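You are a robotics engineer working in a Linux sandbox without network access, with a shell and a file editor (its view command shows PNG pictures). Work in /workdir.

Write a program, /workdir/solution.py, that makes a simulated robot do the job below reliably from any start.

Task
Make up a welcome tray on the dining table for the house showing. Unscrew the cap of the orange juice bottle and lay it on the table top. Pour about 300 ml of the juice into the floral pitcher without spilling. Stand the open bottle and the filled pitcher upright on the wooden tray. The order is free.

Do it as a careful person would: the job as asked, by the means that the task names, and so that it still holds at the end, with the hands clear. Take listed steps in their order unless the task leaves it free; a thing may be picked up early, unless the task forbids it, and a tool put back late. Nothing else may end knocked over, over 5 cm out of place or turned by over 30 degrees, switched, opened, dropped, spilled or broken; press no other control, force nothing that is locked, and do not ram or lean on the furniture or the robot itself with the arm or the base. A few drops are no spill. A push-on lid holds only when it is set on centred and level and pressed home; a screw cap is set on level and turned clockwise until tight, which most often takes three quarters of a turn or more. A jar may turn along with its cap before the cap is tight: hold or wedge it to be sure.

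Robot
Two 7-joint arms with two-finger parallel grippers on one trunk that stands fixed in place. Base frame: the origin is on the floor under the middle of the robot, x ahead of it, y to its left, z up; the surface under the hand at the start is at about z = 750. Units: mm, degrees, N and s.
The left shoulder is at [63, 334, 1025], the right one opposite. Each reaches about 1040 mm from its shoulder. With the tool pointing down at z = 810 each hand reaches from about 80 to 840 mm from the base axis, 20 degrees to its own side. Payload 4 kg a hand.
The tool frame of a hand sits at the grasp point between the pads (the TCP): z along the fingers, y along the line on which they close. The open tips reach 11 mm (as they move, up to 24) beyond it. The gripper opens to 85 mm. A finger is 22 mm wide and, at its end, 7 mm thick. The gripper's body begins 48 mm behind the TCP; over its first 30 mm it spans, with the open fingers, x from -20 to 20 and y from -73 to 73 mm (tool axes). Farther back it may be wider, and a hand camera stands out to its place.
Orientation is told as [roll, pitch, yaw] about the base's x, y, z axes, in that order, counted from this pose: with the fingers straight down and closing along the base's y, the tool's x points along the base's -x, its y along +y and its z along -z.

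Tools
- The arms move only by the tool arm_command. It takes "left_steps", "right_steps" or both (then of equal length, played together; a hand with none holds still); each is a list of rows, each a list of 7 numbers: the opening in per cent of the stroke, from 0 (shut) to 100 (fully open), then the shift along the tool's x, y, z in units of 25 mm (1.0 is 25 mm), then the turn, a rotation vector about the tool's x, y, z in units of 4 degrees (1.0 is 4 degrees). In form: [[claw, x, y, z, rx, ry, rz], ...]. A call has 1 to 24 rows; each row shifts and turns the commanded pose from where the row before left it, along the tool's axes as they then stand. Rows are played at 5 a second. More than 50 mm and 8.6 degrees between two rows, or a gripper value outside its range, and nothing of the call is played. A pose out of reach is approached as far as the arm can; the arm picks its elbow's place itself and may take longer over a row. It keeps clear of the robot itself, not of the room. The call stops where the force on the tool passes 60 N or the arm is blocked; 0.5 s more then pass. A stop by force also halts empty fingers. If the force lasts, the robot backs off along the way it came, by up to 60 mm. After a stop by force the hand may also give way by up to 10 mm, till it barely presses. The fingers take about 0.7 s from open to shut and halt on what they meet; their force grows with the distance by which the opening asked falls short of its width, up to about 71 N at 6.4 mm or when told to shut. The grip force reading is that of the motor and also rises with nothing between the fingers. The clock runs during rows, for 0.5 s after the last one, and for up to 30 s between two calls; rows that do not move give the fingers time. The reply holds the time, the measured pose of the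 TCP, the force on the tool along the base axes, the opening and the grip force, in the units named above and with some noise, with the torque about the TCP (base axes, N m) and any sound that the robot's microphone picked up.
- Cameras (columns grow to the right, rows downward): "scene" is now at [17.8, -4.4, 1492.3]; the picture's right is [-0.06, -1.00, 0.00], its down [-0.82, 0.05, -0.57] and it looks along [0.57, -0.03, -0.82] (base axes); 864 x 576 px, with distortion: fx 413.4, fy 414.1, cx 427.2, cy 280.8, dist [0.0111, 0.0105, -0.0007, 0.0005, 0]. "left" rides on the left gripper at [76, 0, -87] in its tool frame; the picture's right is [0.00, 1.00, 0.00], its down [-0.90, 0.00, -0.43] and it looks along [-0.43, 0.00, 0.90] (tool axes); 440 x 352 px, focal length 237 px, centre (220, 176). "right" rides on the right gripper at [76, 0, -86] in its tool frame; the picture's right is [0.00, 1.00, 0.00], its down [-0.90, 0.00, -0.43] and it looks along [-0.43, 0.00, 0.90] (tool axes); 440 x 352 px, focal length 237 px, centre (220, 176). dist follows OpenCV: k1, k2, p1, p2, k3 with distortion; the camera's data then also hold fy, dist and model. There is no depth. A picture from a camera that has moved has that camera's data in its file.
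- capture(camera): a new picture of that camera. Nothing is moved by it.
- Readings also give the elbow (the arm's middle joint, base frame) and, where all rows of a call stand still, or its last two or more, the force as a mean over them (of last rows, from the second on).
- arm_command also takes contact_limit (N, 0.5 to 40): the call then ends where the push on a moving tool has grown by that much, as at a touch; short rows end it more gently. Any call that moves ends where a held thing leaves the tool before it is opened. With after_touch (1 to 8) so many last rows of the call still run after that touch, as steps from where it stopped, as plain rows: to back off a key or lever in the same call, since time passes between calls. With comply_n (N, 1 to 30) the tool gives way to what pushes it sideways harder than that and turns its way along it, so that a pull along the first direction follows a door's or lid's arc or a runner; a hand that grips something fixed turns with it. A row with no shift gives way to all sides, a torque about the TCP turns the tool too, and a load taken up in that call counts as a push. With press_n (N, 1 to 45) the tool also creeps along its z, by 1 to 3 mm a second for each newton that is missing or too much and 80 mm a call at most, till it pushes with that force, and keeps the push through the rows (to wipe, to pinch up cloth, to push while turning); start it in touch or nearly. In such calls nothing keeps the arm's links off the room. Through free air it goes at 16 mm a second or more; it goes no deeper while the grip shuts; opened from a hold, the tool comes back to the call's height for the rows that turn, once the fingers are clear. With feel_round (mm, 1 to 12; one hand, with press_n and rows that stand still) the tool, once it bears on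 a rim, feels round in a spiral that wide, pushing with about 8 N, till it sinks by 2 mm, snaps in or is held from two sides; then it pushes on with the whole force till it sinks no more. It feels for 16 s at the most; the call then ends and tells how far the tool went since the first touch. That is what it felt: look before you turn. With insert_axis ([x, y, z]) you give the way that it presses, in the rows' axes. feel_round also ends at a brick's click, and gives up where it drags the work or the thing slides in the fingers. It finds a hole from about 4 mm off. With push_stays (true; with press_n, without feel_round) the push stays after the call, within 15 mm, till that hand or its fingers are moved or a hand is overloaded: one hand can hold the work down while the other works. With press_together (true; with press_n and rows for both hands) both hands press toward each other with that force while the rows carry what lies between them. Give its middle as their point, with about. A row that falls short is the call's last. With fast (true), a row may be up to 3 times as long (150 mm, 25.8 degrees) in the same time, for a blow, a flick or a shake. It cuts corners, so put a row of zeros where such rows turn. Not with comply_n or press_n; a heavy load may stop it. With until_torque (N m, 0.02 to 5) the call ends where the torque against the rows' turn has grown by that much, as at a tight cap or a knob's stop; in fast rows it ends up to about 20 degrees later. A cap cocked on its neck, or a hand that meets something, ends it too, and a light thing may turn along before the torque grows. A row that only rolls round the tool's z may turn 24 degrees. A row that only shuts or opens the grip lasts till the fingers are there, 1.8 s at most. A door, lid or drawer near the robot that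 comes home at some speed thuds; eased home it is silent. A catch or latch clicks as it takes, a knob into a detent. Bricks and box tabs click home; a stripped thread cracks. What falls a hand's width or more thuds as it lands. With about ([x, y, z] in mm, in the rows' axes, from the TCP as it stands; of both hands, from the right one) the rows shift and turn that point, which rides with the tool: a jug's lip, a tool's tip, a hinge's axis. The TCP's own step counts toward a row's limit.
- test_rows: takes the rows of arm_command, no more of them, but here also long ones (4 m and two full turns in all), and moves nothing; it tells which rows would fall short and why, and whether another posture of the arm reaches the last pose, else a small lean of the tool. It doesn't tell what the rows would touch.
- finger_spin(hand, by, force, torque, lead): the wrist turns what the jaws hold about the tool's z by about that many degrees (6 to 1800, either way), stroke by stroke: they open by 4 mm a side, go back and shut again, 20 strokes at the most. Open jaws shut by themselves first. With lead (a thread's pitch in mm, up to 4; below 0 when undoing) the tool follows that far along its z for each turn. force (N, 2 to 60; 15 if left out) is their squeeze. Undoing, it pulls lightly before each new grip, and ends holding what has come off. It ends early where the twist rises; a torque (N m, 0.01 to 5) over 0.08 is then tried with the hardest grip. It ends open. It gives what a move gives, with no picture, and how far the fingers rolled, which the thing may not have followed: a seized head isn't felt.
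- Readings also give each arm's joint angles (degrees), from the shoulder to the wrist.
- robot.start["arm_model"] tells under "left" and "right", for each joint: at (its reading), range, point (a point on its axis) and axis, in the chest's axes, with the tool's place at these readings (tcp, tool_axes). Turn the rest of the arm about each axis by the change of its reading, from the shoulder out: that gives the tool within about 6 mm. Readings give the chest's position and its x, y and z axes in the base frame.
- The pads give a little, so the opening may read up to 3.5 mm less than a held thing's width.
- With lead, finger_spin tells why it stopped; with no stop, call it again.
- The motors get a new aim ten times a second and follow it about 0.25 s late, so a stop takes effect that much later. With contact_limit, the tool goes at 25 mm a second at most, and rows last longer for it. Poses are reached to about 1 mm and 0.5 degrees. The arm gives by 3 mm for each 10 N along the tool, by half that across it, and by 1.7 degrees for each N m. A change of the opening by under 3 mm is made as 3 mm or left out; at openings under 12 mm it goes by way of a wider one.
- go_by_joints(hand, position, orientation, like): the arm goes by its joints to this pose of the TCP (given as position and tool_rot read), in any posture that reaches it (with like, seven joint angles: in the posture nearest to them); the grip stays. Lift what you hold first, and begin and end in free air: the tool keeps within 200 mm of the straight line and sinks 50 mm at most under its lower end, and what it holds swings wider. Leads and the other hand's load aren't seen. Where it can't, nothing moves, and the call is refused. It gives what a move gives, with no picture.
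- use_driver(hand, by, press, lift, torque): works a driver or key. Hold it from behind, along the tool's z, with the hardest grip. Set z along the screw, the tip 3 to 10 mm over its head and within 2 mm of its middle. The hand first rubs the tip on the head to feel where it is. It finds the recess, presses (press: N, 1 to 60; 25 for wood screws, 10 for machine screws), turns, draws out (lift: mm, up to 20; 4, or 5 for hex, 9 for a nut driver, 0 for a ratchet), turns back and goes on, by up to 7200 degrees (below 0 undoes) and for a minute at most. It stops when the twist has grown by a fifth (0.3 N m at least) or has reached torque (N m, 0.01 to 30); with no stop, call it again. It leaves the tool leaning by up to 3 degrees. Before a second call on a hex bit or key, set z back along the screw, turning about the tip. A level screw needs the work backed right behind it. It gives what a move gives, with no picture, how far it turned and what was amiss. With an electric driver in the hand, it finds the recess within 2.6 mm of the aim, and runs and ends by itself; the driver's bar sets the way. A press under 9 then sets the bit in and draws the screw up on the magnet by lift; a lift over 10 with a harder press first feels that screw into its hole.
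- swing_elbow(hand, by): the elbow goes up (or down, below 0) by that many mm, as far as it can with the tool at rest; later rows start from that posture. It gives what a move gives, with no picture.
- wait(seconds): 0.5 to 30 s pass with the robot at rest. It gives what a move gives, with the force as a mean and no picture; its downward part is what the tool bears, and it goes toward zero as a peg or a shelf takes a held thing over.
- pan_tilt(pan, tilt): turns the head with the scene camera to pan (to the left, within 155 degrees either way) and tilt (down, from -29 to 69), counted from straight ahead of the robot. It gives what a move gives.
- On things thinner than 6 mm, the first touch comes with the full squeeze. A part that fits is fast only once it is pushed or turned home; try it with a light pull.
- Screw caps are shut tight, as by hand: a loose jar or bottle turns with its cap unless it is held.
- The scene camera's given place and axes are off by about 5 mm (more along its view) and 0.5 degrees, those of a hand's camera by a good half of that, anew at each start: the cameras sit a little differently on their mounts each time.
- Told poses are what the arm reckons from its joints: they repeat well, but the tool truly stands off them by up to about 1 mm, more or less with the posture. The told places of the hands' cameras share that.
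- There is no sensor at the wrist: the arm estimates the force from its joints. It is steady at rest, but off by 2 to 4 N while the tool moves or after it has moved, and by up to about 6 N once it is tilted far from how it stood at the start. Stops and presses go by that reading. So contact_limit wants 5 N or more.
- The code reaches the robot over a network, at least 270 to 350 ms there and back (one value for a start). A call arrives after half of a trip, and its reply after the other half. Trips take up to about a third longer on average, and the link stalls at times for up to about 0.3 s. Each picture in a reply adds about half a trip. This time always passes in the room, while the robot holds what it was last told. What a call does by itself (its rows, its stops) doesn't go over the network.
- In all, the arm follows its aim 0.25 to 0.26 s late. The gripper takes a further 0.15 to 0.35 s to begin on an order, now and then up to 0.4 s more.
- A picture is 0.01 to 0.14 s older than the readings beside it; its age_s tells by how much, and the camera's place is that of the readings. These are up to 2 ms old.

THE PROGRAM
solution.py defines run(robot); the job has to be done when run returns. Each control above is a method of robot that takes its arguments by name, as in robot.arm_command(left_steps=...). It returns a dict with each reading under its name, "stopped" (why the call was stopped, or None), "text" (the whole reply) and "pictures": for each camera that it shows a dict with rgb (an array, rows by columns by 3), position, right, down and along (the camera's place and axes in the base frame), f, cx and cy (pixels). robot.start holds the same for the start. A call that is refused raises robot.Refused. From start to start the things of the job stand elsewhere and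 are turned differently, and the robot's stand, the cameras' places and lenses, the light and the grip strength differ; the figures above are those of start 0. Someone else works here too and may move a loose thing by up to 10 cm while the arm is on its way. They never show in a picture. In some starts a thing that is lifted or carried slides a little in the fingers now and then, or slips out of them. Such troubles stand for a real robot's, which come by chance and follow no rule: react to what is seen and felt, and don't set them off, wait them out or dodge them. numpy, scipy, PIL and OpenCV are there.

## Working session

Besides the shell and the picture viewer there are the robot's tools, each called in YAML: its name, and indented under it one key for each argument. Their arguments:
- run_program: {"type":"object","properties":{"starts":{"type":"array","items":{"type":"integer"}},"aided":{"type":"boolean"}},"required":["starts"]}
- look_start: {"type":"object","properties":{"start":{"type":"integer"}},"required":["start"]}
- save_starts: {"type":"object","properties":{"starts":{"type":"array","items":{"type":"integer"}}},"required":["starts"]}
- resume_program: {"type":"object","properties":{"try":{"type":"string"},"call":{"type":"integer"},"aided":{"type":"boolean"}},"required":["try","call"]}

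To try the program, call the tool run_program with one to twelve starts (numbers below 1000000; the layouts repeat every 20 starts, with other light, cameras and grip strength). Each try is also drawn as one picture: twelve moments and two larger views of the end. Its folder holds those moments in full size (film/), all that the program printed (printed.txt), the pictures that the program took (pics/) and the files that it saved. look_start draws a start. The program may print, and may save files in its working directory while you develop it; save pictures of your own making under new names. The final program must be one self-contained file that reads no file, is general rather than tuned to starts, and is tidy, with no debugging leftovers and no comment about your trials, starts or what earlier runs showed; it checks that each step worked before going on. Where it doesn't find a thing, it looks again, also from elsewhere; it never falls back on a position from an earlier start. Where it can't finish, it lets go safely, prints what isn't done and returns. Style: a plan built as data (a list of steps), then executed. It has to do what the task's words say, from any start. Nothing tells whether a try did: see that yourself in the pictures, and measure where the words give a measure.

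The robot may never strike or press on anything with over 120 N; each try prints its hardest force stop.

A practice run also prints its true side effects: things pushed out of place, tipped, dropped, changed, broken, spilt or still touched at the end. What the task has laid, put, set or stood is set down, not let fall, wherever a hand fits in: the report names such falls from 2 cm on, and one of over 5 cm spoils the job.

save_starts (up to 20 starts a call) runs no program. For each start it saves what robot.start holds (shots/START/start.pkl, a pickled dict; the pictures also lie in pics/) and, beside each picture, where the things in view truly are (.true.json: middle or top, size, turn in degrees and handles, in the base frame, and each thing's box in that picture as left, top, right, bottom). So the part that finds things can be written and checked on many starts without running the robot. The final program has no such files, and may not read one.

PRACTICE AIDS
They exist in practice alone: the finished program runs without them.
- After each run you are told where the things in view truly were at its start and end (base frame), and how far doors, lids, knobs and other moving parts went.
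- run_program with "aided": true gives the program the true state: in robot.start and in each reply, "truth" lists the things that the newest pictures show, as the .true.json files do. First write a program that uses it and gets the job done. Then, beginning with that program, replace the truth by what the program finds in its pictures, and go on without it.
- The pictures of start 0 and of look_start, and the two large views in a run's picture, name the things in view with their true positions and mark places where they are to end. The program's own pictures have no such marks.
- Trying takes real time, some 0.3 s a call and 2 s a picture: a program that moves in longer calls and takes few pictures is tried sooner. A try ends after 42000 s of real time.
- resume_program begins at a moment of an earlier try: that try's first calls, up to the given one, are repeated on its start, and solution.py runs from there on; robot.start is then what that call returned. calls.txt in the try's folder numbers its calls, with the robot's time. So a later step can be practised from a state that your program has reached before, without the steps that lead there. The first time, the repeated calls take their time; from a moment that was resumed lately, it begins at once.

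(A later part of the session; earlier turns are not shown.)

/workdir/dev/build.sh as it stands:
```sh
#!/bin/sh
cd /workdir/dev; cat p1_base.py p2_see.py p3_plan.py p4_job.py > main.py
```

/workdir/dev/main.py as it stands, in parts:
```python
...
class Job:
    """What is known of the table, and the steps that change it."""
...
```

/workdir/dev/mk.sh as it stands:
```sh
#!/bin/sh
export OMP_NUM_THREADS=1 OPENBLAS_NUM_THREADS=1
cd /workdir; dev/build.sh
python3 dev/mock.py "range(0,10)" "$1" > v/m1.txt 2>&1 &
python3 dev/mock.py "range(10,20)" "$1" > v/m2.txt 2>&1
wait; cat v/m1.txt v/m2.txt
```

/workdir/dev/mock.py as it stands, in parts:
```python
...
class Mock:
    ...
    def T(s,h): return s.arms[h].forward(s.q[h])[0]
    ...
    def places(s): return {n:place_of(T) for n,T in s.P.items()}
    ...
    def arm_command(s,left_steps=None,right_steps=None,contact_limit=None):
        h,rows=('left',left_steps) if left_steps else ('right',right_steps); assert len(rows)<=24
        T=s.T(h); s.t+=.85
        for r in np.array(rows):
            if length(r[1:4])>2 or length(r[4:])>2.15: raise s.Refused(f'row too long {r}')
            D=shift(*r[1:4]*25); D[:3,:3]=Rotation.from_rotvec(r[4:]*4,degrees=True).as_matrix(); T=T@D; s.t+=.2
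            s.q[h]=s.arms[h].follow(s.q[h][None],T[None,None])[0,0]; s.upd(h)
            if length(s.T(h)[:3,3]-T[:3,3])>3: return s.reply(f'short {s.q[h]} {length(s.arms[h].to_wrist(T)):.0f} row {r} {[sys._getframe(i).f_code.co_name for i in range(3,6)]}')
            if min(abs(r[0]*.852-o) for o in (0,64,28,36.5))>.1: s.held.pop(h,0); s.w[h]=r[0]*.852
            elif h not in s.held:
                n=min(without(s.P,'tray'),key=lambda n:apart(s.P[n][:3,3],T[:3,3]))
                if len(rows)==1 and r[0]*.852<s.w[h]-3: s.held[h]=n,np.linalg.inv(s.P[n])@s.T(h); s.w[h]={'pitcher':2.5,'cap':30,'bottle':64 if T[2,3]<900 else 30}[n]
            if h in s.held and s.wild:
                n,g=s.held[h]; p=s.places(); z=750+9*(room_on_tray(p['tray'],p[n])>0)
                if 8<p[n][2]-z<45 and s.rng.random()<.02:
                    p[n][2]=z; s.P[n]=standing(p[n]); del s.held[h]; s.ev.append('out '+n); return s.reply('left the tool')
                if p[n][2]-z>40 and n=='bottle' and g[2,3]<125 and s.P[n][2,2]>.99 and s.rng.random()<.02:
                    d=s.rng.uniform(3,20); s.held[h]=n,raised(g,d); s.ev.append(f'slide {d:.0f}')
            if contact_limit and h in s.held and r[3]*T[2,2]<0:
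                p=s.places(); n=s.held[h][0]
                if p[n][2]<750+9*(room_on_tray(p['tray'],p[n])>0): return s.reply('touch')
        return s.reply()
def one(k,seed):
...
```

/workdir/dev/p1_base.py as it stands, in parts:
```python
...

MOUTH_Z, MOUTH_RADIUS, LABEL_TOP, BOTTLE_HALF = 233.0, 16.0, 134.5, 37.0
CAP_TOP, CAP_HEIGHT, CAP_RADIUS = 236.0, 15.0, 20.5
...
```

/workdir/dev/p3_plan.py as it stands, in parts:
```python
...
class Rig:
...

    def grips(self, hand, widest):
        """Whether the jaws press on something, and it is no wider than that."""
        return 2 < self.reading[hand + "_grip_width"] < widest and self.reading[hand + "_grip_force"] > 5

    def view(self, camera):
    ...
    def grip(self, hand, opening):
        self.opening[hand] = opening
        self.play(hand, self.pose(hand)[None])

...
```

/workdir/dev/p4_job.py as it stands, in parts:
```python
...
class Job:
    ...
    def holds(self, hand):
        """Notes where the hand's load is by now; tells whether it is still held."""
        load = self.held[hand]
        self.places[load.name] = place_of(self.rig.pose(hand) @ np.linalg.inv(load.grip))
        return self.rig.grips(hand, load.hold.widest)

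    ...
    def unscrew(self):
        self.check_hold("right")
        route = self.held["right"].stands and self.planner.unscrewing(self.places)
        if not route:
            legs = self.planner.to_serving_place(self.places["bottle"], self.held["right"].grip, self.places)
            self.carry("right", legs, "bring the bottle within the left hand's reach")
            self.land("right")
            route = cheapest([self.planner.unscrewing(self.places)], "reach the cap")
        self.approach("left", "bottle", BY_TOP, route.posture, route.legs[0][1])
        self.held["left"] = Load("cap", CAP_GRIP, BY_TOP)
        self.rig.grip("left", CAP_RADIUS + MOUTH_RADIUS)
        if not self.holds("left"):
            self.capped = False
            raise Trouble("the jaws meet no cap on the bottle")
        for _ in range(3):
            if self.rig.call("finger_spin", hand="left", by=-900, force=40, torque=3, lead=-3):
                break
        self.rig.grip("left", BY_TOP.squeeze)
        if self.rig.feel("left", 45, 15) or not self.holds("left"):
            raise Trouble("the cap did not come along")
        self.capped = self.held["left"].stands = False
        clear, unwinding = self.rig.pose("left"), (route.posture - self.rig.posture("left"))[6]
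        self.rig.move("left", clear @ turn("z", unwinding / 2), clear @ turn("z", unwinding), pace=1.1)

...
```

```bash
cd /workdir/dev; python3 - <<'EOF'
def sub(f, a, b):
    s=open(f).read(); assert s.count(a)==1,(f,a,s.count(a)); open(f,'w').write(s.replace(a,b))
sub('p3_plan.py','''    def grips(self, hand, widest):
        """Whether the jaws press on something, and it is no wider than that."""
        return 2 < self.reading[hand + "_grip_width"] < widest and self.reading[hand + "_grip_force"] > 5
''','''    def width(self, hand):
        return self.reading[hand + "_grip_width"]

    def grips(self, hand, widest):
        """Whether the jaws press on something, and it is no wider than that."""
        return 2 < self.width(hand) < widest and self.reading[hand + "_grip_force"] > 5
''')
sub('p4_job.py','''        self.rig.grip("left", CAP_RADIUS + MOUTH_RADIUS)
        if not self.holds("left"):
''','''        self.rig.grip("left", 2 * THREAD_RADIUS - 1)
        if self.rig.width("left") < THREAD_RADIUS + CAP_RADIUS - 0.5:
''')
sub('p1_base.py','MOUTH_Z, MOUTH_RADIUS, LABEL_TOP, BOTTLE_HALF = 233.0, 16.0, 134.5, 37.0','MOUTH_Z, MOUTH_RADIUS, THREAD_RADIUS, LABEL_TOP, BOTTLE_HALF = 233.0, 16.0, 18.5, 134.5, 37.0')
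sub('mock.py','for o in (0,64,28,36.5))','for o in (0,64,28,36))')
sub('mock.py',"'cap':30,'bottle':64 if T[2,3]<900 else 30}[n]","'cap':40,'bottle':64 if T[2,3]<900 else 40}[n]")
EOF
cd ..; grep -h -B1 "finger" data/01[345]*/log.txt | grep -o "arm_co l.* w=[0-9./]*" | grep -o "w=.*" | sort | tr '\n' ' '; (dev/mk.sh "range(4,18)" > v/m.txt; grep -c Done v/m.txt; grep -B1 -v Done v/m.txt | grep -v "\[\] $" | sed 's/ calls.*LV/ LV/' | cut -c1-250;  grep -o "LV[0-9]*" v/m.txt | tr -d 'LV\n' | fold -w1 | sort | uniq -c)
```

```text
w=39.9/18 w=39.9/25 w=39.9/27 w=39.9/29 w=40.0/17 w=40.0/28 w=40.2/16 w=40.3/16 w=40.3/17 w=40.3/18 w=40.3/19 w=40.3/20 w=40.3/22 w=40.3/23 w=40.3/25 w=40.3/26 w=40.3/29 w=40.3/29 w=40.4/22 w=40.4/24 w=40.5/18 w=40.5/18 w=40.5/21 w=40.5/21 w=40.5/21 w=40.5/22 w=40.5/22 w=40.5/23 w=40.5/24 w=40.5/24 w=40.5/25 w=40.5/26 w=40.5/26 w=40.5/28 w=40.5/30 w=40.5/37 
Still running in the background as job /tmp/bash_jobs.1000/99abc23aa911 (pid 4156).
```

```bash
cd /workdir; tail -c +380 /tmp/bash_jobs.1000/99abc23aa911/stdout; grep -c Done v/m.txt; grep -o " d=[0-9]*" v/m.txt | cut -c4- | sort -n | head -20 | tr '\n' ' '; echo; grep -o "res=[-0-9]*" v/m.txt | cut -c5- | sort -n | head -20 | tr '\n' ' '; echo; grep -o "room=[-0-9,]*" v/m.txt | cut -d, -f2 | sort -n | head -10 | tr '\n' ' '
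```

```text
00 t=246 LV1111112111
3 14 Not done: take hold of ml=300 t=1502 LV1111111111111111111111111111111111111111111111111111111111111111111111111111111111111111111111111111
--
3 17 Done. ml=300 t=372 LV111211111111111111
     [] ['there is no free way to pour', 'there is no free way to set the bottle do'] 
--
13 17 Done. ml=300 t=290 LV11111111111111
     [] ['there is no free way to pour'] 
   2673 1
    470 2
      2 3
      1 4
279
128 185 187 188 188 192 192 193 193 193 194 195 195 195 195 196 196 196 196 197 
-17 -16 -16 -15 -13 -13 -12 -12 -11 -11 -11 -10 -9 -9 -9 -9 -8 -8 -8 -8 
-120 68 69 69 70 71 71 72 72 73 
```

```bash
cd /workdir; grep -B1 -v Done v/m.txt | cut -c1-330; cat > dev/t28.py <<'EOF'
from mock import *
import mock
for k,seed in eval(sys.argv[1]):
    print(Mock(k,seed).P0)
    od=M.Job.deliver
    def dl(self,hand,spots):
        n=self.held[hand].name; a=self.places[n].copy(); od(self,hand,spots); dl.n+=1
        if dl.n<6: print(hand,n,a,self.places[n],file=sys.stderr)
        else: raise ValueError
    dl.n=0; M.Job.deliver=dl
    with contextlib.redirect_stdout(io.StringIO()): one(k,seed)
    M.Job.deliver=od
EOF
python3 dev/t28.py "[(3,14),(3,17),(13,17)]"
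```

```text
2 14 Done. ml=300 t=246 calls=93 cpu=5 res=-2 d=237 room=122,72 l1.6/0.1s r3.2/0.1s l1.0/0.2s l-/0.0s r4.2/0.1s l-/0.0s r2.5/0.2s l0.1/0.0s l5.1/0.5s l5.6/0.5s l-/0.0s r1.0/0.4s l2.0/0.0s r1.3/0.3s r1.3/0.3s r0.0/0.0s LV1111112111
3 14 Not done: take hold of ml=300 t=1502 calls=809 cpu=81 res=10 d=270 room=118,-120 l4.5/0.2s r3.9/0.1s r3.6/0.1s l0.2/0.0s r-/0.2s r2.9/0.1s l0.7/0.1s r0.6/0.1s r0.5/0.1s l0.2/0.0s r1.5/0.3s l0.2/0.0s l2.4/0.4s l2.8/0.4s l0.0/0.0s r1.1/0.4s l1.9/0.0s r-/1.4s r1.0/0.1s r0.0/0.0s r-/1.2s r4.4/0.2s l0.4/0.1s r0.3/0.1s r0.2/0.0s 
--
3 17 Done. ml=300 t=372 calls=161 cpu=15 res=-3 d=237 room=101,80 l4.4/0.1s r4.0/0.2s r3.0/0.3s l0.2/0.0s r3.0/0.4s l0.2/0.0s l1.9/0.4s l2.1/0.4s l0.1/0.0s r-/0.0s r0.8/0.1s r-/0.2s r4.9/0.2s l0.4/0.1s r0.4/0.1s r0.2/0.1s r1.2/0.5s r0.8/0.4s l2.0/0.0s r11.1/1.3s r-/1.5s r-/1.7s r1.1/0.1s r0.7/0.1s r-/0.8s r5.3/0.3s l1.3/0.1s r0.
     [] ['there is no free way to pour', 'there is no free way to set the bottle do'] 
--
13 17 Done. ml=300 t=290 calls=121 cpu=6 res=-1 d=128 room=102,71 l4.0/0.1s r7.4/0.0s l2.1/0.1s l0.3/0.0s r4.6/0.3s l0.3/0.0s l1.6/0.4s l1.6/0.4s l0.0/0.0s r-/0.0s r0.8/0.1s r-/0.1s r4.0/0.1s l0.6/0.1s r0.6/0.1s r0.5/0.1s r1.5/0.3s r1.0/0.4s l2.1/0.0s r4.6/0.4s r6.9/0.9s r0.0/0.0s LV11111111111111
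     [] ['there is no free way to pour'] 
{'tray': array([412.9, 343.9, 750. , -90. ]), 'pitcher': array([ 493.1, -290.5,  750. ,  129.6]), 'bottle': array([340. , -86. , 750. ,  50.9])}
{'tray': array([468., 279., 750., -90.]), 'pitcher': array([ 493.1, -290.5,  750. ,  -47.5]), 'bottle': array([ 381.2,  -19.9,  750. , -102.6])}
{'tray': array([ 630.,  374.,  750., -178.]), 'pitcher': array([ 649. , -100. ,  750. ,  -47.5]), 'bottle': array([ 360.2,  -84.9,  750. , -102.6])}right pitcher [ 493.1 -290.5  750.   129.6] [438.5 272.1 759.  145.9]
right bottle [340.  -86.  750.   50.9] [446.9  -6.4 750.   93.9]
left cap [ 446.9   -6.4 1015.9 -144.3] [ 612.1   24.6  750.  -126.2]
right bottle [282.4 215.6 856.9 109.9] [443.  -47.9 750.  110.5]
right bottle [443.  -47.9 749.9 110.5] [468.2  21.4 750.   99.3]
right pitcher [ 493.1 -290.5  750.   -47.5] [511.4 203.3 759.  -55.4]
left cap [ 381.2  -19.9 1016.  -141.7] [ 544.8  -73.8  750.  -131.1]
right bottle [381.2 -19.9 750.   77.4] [410.2 -21.6 750.  106.9]
right bottle [352.5 155.2 856.9 106.9] [ 435.  -237.9  750.   103.9]
right bottle [ 435.  -237.9  749.9  103.9] [437.2 -44.3 750.  111.3]
left pitcher [ 649.  -100.   750.   -47.5] [548.3 413.6 759.  -50.8]
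left cap [ 360.2  -84.9 1016.  -103.1] [ 533.9   -9.   750.  -102.9]
right bottle [360.2 -84.9 750.   77.4] [389.7  93.4 750.   99.9]
right bottle [384.8 385.2 856.9  99.8] [496.9 296.5 759.   90.5]
```

```bash
cd /workdir; ls; ls dev; wc -l dev/p*.py; cat dev/build.sh; cat dev/mk.sh
```

```text
data
dev
keep
pics
runs
shots
solution.py
start0
v
__pycache__
ba.py
build.sh
ds.py
elb.py
k0.py
lib.py
lv.py
lv2.py
lv3.py
lv4.py
lv5.py
main.py
mk.sh
mock.py
mont.py
p1_base.py
p2_see.py
p3_plan.py
p4_job.py
p4_old.txt
rect.py
room.py
shape.py
st.py
t1.py
t10.py
t11.py
t12.py
t13.py
t14.py
t15.py
t16.py
t17.py
t18.py
t19.py
t2.py
t20.py
t21.py
t22.py
t23.py
t24.py
t25.py
t26.py
t27.py
t28.py
t3.py
t4.py
t5.py
t6.py
t7.py
t8.py
t9.py
wrap.py
  277 dev/p1_base.py
  187 dev/p2_see.py
  356 dev/p3_plan.py
  403 dev/p4_job.py
 1223 total
#!/bin/sh
cd /workdir/dev; cat p1_base.py p2_see.py p3_plan.py p4_job.py > main.py
#!/bin/sh
export OMP_NUM_THREADS=1 OPENBLAS_NUM_THREADS=1
cd /workdir; dev/build.sh
python3 dev/mock.py "range(0,10)" "$1" > v/m1.txt 2>&1 &
python3 dev/mock.py "range(10,20)" "$1" > v/m2.txt 2>&1
wait; cat v/m1.txt v/m2.txt
```

```bash
cd /workdir; cat dev/p4_job.py
```

```text
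# ---------------------------------------------------------------- the job

# A thing that is seen this far from its last place has been moved.
MOVED = 35.0


@dataclass
class Load:
    """What a hand holds, whether it rests on the ground, and, for a sound hold on the bottle, its label as gripped."""
    name: str
    grip: np.ndarray
    hold: Hold
    stands: bool = True
    label: np.ndarray = None


class Job:
    """What is known of the table, and the steps that change it."""

    def __init__(self, robot):
        self.rig = Rig(robot)
        self.planner = Planner(self.rig)
        self.places, self.held = {}, {}
        self.surveyed, self.capped, self.cap_laid, self.shifted = False, True, False, False
        self.poured, self.level_evidence = 0.0, None

    # -- looking

    def ground(self, name, place):
        over_tray = name != "tray" and "tray" in self.places and room_on_tray(self.places["tray"], place) > 0
        return TABLE_Z + TRAY_FLOOR * over_tray

    def locate(self, name, view, near=None):
        """The place of an upright thing, near the given one or anywhere; None if the view doesn't show it."""
        shape = SHAPES["open bottle" if name == "bottle" and not self.capped else name]
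        score, pose, _ = view.find(shape, near)
        place = view.grounded(shape.parts, pose, self.ground(name, view.grounded(shape.parts, pose, TABLE_Z)))
        if near is None:
            return place if score > shape.anywhere else None
        place[3] = near[3] + wrap(place[3] - near[3], shape.period)
        as_expected = apart(place, near) < 10
        return place if score + 0.07 * as_expected > shape.near else None

    def confirm(self, name, hand):
        """Finds a thing again at its last place with a hand's camera; tells how far it lies from there."""
        last = self.places[name]
        place = self.locate(name, self.rig.view(hand), last)
        if place is None:
            raise Trouble(f"the {name} is not to be seen at its place")
        self.places[name] = place
        if apart(place, last) > MOVED:
            raise Trouble(f"the {name} has been moved")
        return apart(place, last)

    def spot(self, name, view):
        """Tells whether a view from afar shows a thing, and notes its place unless that is much the same as before."""
        last = self.places.get(name)
        place = None if last is None else self.locate(name, view, last)
        if place is None and not self.held:
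            place = self.locate(name, view)
        if place is not None and (last is None or (np.abs(place - last) > [22, 22, 1, SHAPES[name].step / 2]).any()):
            self.places[name] = place
            self.planner.on_table += [place[:2]] * (last is None)
        return place is not None

    def lookouts(self):
        """Views of the table: from the head, turned several ways, then from the hands if they are free."""
        for pan, tilt in ((0, 52), (22, 50), (-22, 50)):
            self.rig.call("pan_tilt", pan=pan, tilt=tilt)
            yield self.rig.view("scene")
        for hand, arm in self.rig.arms.items():
            for side in () if self.held else (230, -30):
                self.rest(hand, shift(430, side * arm.side, 1170) @ aim(0, 100))
                yield self.rig.view(hand)
            self.park(hand)

    def holder(self, name):
        return next((hand for hand, load in self.held.items() if load.name == name), None)

    def has_bottle(self):
        return "right" in self.held and self.held["right"].label is not None

    def served(self):
        return self.poured > SERVING - 15

    def filling(self):
        """The ml that the bottle held at first."""
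        return LEVEL_ML[self.level_evidence.argmax()]

    def on_tray(self, name):
        stands = {"tray", name} <= set(self.places) and not self.holder(name)
        return stands and room_on_tray(self.places["tray"], self.places[name]) > 20

    # -- moving

    def go_to(self, hand, posture):
        for detour in (False, True, True):
            with suppress(Refusal):
                return self.rig.travel(hand, self.planner.passage(hand, posture, self.places, detour))
        raise Trouble(f"the robot finds no way for the {hand} arm")

    def rest(self, hand, pose):
        self.go_to(hand, self.rig.arms[hand].postures(pose[None], np.array([10.0]), False)[0])

    def park(self, hand):
        """Takes a free hand to its own side, out of the head's view; from among the things, first straight up if it can."""
        side, here = self.rig.arms[hand].side, self.rig.pose(hand)
        aside, above = shift(290, 500 * side, 1180) @ aim(40 * side, 90), raised(here, 160)
        if hand in self.held or length((aside - here)[:3, 3]) < 20:
            return
        if here[2, 3] < TABLE_Z + RIM_Z and self.planner.choose(hand, [Leg(chain(here, above), self.places)], from_here=True):
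            self.rig.move(hand, above)
        self.rest(hand, aside)

    def withdraw(self, hand):
        """Draws a free hand straight back until it is clear of the things."""
        for _ in range(3):
            if gap_to_things(self.rig.balls(hand)[-len(HAND_BALLS):], self.places) < 45:
                self.rig.move(hand, self.rig.pose(hand) @ shift(z=-55), pace=0.5)

    def approach(self, hand, name, hold, posture, grasp):
        """Brings the open hand from the posture to the grasp, looking at the thing anew at each stop."""
        grip, (far, near) = np.linalg.inv(standing(self.places[name])) @ grasp, hold.standoffs
        self.rig.grip(hand, hold.opening)
        self.go_to(hand, posture)
        self.confirm(name, hand)
        for stop, standoff in enumerate((far, near, near, near, near)):
            self.rig.move(hand, standing(self.places[name]) @ grip @ shift(z=-standoff), pace=0.7)
            if self.confirm(name, hand) < 2.5 and stop > 1:
                self.rig.move(hand, standing(self.places[name]) @ grip, pace=0.2, contact_limit=12)
                return grip
        raise Trouble(f"the {name} is not seen at a steady place")

    def take(self, name, hold, route):
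        grip = self.approach(route.hand, name, hold, route.posture, route.legs[0][-1])
        self.held[route.hand] = Load(name, grip, hold)
        self.rig.grip(route.hand, hold.squeeze)
        self.check_hold(route.hand)

    def holds(self, hand):
        """Notes where the hand's load is by now; tells whether it is still held."""
        load = self.held[hand]
        self.places[load.name] = place_of(self.rig.pose(hand) @ np.linalg.inv(load.grip))
        return self.rig.grips(hand, load.hold.widest)

    def check_hold(self, hand):
        if not self.holds(hand):
            raise Trouble(f"the {self.held[hand].name} is not in the {hand} hand")

    def check_slide(self, load):
        """Allows for a small slide of the bottle in the fingers; after a large one it has to be gripped anew."""
        slide = self.rig.view("right").slide(self.rig.pose("right") @ np.linalg.inv(SIDE_GRIP), load.label)
        load.grip = raised(SIDE_GRIP, slide)
        if slide > 12:
            load.label = None
            raise Trouble("the bottle has slid in the fingers")

    def carry(self, hand, legs, purpose):
        """Finds a route through the legs from where the hand is and carries its load along the first one."""
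        load, route = self.held[hand], cheapest([self.planner.choose(hand, legs, from_here=True)], purpose)
        load.stands = False
        for waypoint in corners(route.legs[0]):
            self.rig.move(hand, waypoint, pace=0.7)
            self.check_hold(hand)
            if load.label is not None and not self.served():
                self.check_slide(load)
        return route

    def land(self, hand):
        """Lowers the held thing until it stands. A touch above the expected height counts once it is felt again."""
        load, tray = self.held[hand], self.places["tray"]
        if self.spot("tray", self.rig.view("scene")) and apart(self.places["tray"], tray) > MOVED:
            raise Trouble("the tray has been moved")
        ground = self.ground(load.name, self.places[load.name])
        height = self.places[load.name][2] - ground
        for _ in range(6):
            touched = self.rig.feel(hand, -12 - max(height, 0), 7)
            self.check_hold(hand)
            before, height = height, self.places[load.name][2] - ground
            if touched and (height < 5 or (height < load.hold.depth and before - height < 2.5)):
                load.grip, load.stands = raised(load.grip, height), True
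                return self.check_hold(hand)
        raise Trouble(f"the {load.name} found no footing")

    def release(self, hand):
        load = self.held.pop(hand)
        self.places[load.name][2] = self.ground(load.name, self.places[load.name])
        self.surveyed = False
        self.rig.grip(hand, load.hold.opening)
        self.withdraw(hand)

    def delivery(self, hand, spots):
        self.check_hold(hand)
        load = self.held[hand]
        return self.planner.delivery(load.name, self.places[load.name], load.grip, spots, self.places)

    def can_deliver(self, hand, spots):
        return self.planner.choose(hand, self.delivery(hand, spots), from_here=True) is not None

    def deliver(self, hand, spots):
        """Carries the held thing to the best of the spots, stands it there and lets go."""
        self.carry(hand, self.delivery(hand, spots), f"set the {self.held[hand].name} down")
        self.land(hand)
        self.release(hand)

    def transfer(self, name, hold, spots):
        """Takes a thing from above, unless it is held, and stands it on the best of the spots; tells which hand did."""
        if not self.holder(name):
            self.take(name, hold, self.planner.fetch_from_above(name, spots, self.places, self.held))
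        hand = self.holder(name)
        self.deliver(hand, spots)
        return hand

    def tip(self, tipped, tilt):
        """Tips the bottle to the tilt, ever more slowly, lets it run out to there and rights it again."""
        self.rig.move("right", tipped(0), pace=0.6)
        try:
            tilts = np.r_[np.arange(0, 60, 3), np.arange(60, tilt - 6, 1.5), np.arange(tilt - 6, tilt, 0.5), tilt]
            self.rig.follow("right", tipped(tilts))
            self.rig.call("wait", seconds=5)
        finally:
            tilt = np.degrees(np.arccos(np.clip(self.rig.pose("right")[2, :3] @ SIDE_GRIP[2, :3], -1, 1)))
            self.rig.follow("right", tipped(np.r_[np.arange(tilt, 60, -2), np.arange(min(tilt, 60), 0, -3), 0]))

    # -- the steps

    def survey(self):
        """Finds the things that stand by themselves. While an arm with a load may hide them, last places stand in."""
        for hand in self.rig.arms:
            self.park(hand)
        missing = [name for name in ("tray", "pitcher", "bottle") if not self.holder(name)]
        for view in self.lookouts():
            missing = [name for name in missing if not self.spot(name, view)]
            if not missing:
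                break
        if missing and not self.held:
            raise Trouble(f"no upright {' or '.join(missing)} is to be seen")
        self.surveyed = True

    def move_pitcher(self):
        self.transfer("pitcher", BY_RIM, self.planner.tray_spots("pitcher", self.places))

    def hold_bottle(self):
        """Takes the bottle by its body and reads its level; where the right hand can't, first stands it elsewhere."""
        def onward(start):
            if self.served():
                return self.planner.delivery("bottle", start, SIDE_GRIP, self.planner.tray_spots("bottle", self.places), self.places)
            if self.capped and not self.planner.unscrewing(self.places):
                return self.planner.to_serving_place(start, SIDE_GRIP, self.places)
            return self.planner.pouring(start, SIDE_GRIP, self.places)[0]

        route = not self.holder("bottle") and self.planner.fetch_from_side(self.places, onward)
        if not route or (route.cost > 7 and self.capped and not self.shifted):
            self.transfer("bottle", BY_TOP, self.planner.handy_spots(self.places))
            self.shifted = True
            return
        self.places["bottle"] = place_of(route.legs[0][-1] @ np.linalg.inv(SIDE_GRIP))
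        self.take("bottle", BY_BODY, route)
        view, bottle = self.rig.view("right"), self.rig.pose("right") @ np.linalg.inv(SIDE_GRIP)
        self.held["right"].label = view.label(bottle)
        if self.level_evidence is None:
            self.level_evidence = view.level_evidence(standing(self.places["bottle"]))

    def unscrew(self):
        self.check_hold("right")
        route = self.held["right"].stands and self.planner.unscrewing(self.places)
        if not route:
            legs = self.planner.to_serving_place(self.places["bottle"], self.held["right"].grip, self.places)
            self.carry("right", legs, "bring the bottle within the left hand's reach")
            self.land("right")
            route = cheapest([self.planner.unscrewing(self.places)], "reach the cap")
        self.approach("left", "bottle", BY_TOP, route.posture, route.legs[0][1])
        self.held["left"] = Load("cap", CAP_GRIP, BY_TOP)
        self.rig.grip("left", 2 * THREAD_RADIUS - 1)
        if self.rig.width("left") < THREAD_RADIUS + CAP_RADIUS - 0.5:
            self.capped = False
            raise Trouble("the jaws meet no cap on the bottle")
        for _ in range(3):
            if self.rig.call("finger_spin", hand="left", by=-900, force=40, torque=3, lead=-3):
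                break
        self.rig.grip("left", BY_TOP.squeeze)
        if self.rig.feel("left", 45, 15) or not self.holds("left"):
            raise Trouble("the cap did not come along")
        self.capped = self.held["left"].stands = False
        clear, unwinding = self.rig.pose("left"), (route.posture - self.rig.posture("left"))[6]
        self.rig.move("left", clear @ turn("z", unwinding / 2), clear @ turn("z", unwinding), pace=1.1)

    def lay_cap(self):
        """Lays the cap down; where the right arm is in the way, it leaves the bottle standing for that time."""
        spots = self.planner.table_spots("cap", self.places)
        if self.has_bottle() and not self.can_deliver("left", spots):
            self.release("right")
            self.park("right")
        hand = self.transfer("cap", BY_TOP, spots)
        self.confirm("cap", hand)
        self.cap_laid = True

    def pour(self):
        """Pours in stages, at first no further than would serve from a full bottle.

        The tilt sets what the bottle keeps. What is then seen in the pitcher bears out or corrects the level read before.
        """
        self.check_hold("right")
        load = self.held["right"]
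        legs, choices = self.planner.pouring(self.places["bottle"], load.grip, self.places)
        route = self.carry("right", legs, "pour")
        heading, way = choices[route.draw]
        self.go_to("left", self.planner.watching(heading - 90 * way, route.legs[1], load.grip, self.places).posture)
        for _ in range(4):
            self.confirm("pitcher", "left")
            kept = max(self.filling(), 0 if self.poured else FULL_BOTTLE) - SERVING
            self.tip(lambda tilts: tilted_bottle(self.places["pitcher"], heading, way, tilts) @ load.grip,
                     np.interp(kept, KEPT_ML, KEPT_AT_TILT))
            self.check_hold("right")
            seen = self.rig.view("left").juice_in_pitcher(self.places["pitcher"])
            print(f"{seen:.0f} ml are seen in the pitcher; {self.filling() - kept:.0f} of {self.filling():.0f} ml were due.")
            if seen:
                self.level_evidence -= np.minimum(((LEVEL_ML - kept - seen) / 50) ** 2, 0.9)
            elif self.filling() - kept > SERVING / 2:
                raise Trouble("no juice has reached the pitcher")
            self.poured = self.filling() - kept
            self.rig.arms["right"].masses = LOADED_MASSES - [0, 0, self.poured / 1000]
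            if self.served():
                return self.park("left")
        raise Trouble("too little juice has reached the pitcher")

    def stand_bottle(self):
        """Stands the bottle on the tray; where this hold allows no way there, on the table, to be taken anew."""
        hand, spots = self.holder("bottle"), self.planner.tray_spots("bottle", self.places)
        self.deliver(hand, spots if self.can_deliver(hand, spots) else self.planner.table_spots("bottle", self.places))

    def retrieve_cap(self):
        """Looks for a cap that has slipped out of the fingers, picks it up and lays it down properly."""
        if not any(self.spot("cap", view) for view in self.lookouts()):
            raise Trouble("the cap is not to be seen")
        self.lay_cap()

    # -- after a trouble

    def recover(self, hand):
        """Frees a hand unless it bears a load, and has the table looked over again."""
        self.surveyed = False
        if hand not in self.held:
            self.withdraw(hand)
        elif not self.holds(hand) or self.held[hand].stands:
            self.release(hand)

    def let_go(self, hand):
        """Sets down what a hand still bears, on a free spot or else where it is, and takes the hand clear."""
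        self.recover(hand)
        if hand in self.held:
            attempt(self.deliver, hand, self.planner.table_spots(self.held[hand].name, self.places))
            self.recover(hand)
        if hand in self.held:
            self.land(hand)
            self.release(hand)
        self.park(hand)


Step = namedtuple("Step", "goal action is_done")

# The first step that is not done comes next, so whatever a trouble undoes is done again.
PLAN = [
    Step("find the tray, the pitcher and the bottle", Job.survey, lambda job: job.surveyed),
    Step("stand the pitcher on the tray", Job.move_pitcher, lambda job: job.on_tray("pitcher")),
    Step("take hold of the shut bottle", Job.hold_bottle, lambda job: job.has_bottle() or not job.capped),
    Step("unscrew the cap", Job.unscrew, lambda job: not job.capped),
    Step("put the cap down", Job.lay_cap, lambda job: not job.capped and not job.holder("cap")),
    Step("take hold of the open bottle", Job.hold_bottle,
         lambda job: (job.holder("bottle") or job.on_tray("bottle")) if job.served() else job.has_bottle()),
    Step("pour 300 ml into the pitcher", Job.pour, Job.served),
    Step("stand the bottle on the tray", Job.stand_bottle, lambda job: job.on_tray("bottle")),
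    Step("see that the cap lies on the table", Job.retrieve_cap, lambda job: job.cap_laid),
]
MOST_STEPS, MOST_FAILURES = 100, 8


def attempt(action, *arguments):
    try:
        action(*arguments)
    except Trouble as trouble:
        print("Trouble:", trouble)
        return False
    return True


def run(robot):
    job, failures = Job(robot), Counter()
    for _ in range(MOST_STEPS):
        step = next((step for step in PLAN if not step.is_done(job)), None)
        if step is None or failures[step] == MOST_FAILURES:
            break
        print("Next:", step.goal)
        if not attempt(step.action, job):
            failures[step] += 1
            for hand in job.rig.arms:
                attempt(job.recover, hand)
    undone = [step.goal for step in PLAN if not step.is_done(job)]
    for hand in job.rig.arms:
        attempt(job.let_go, hand)
    print("Not done: " + "; ".join(undone) if undone else "Done.")
```

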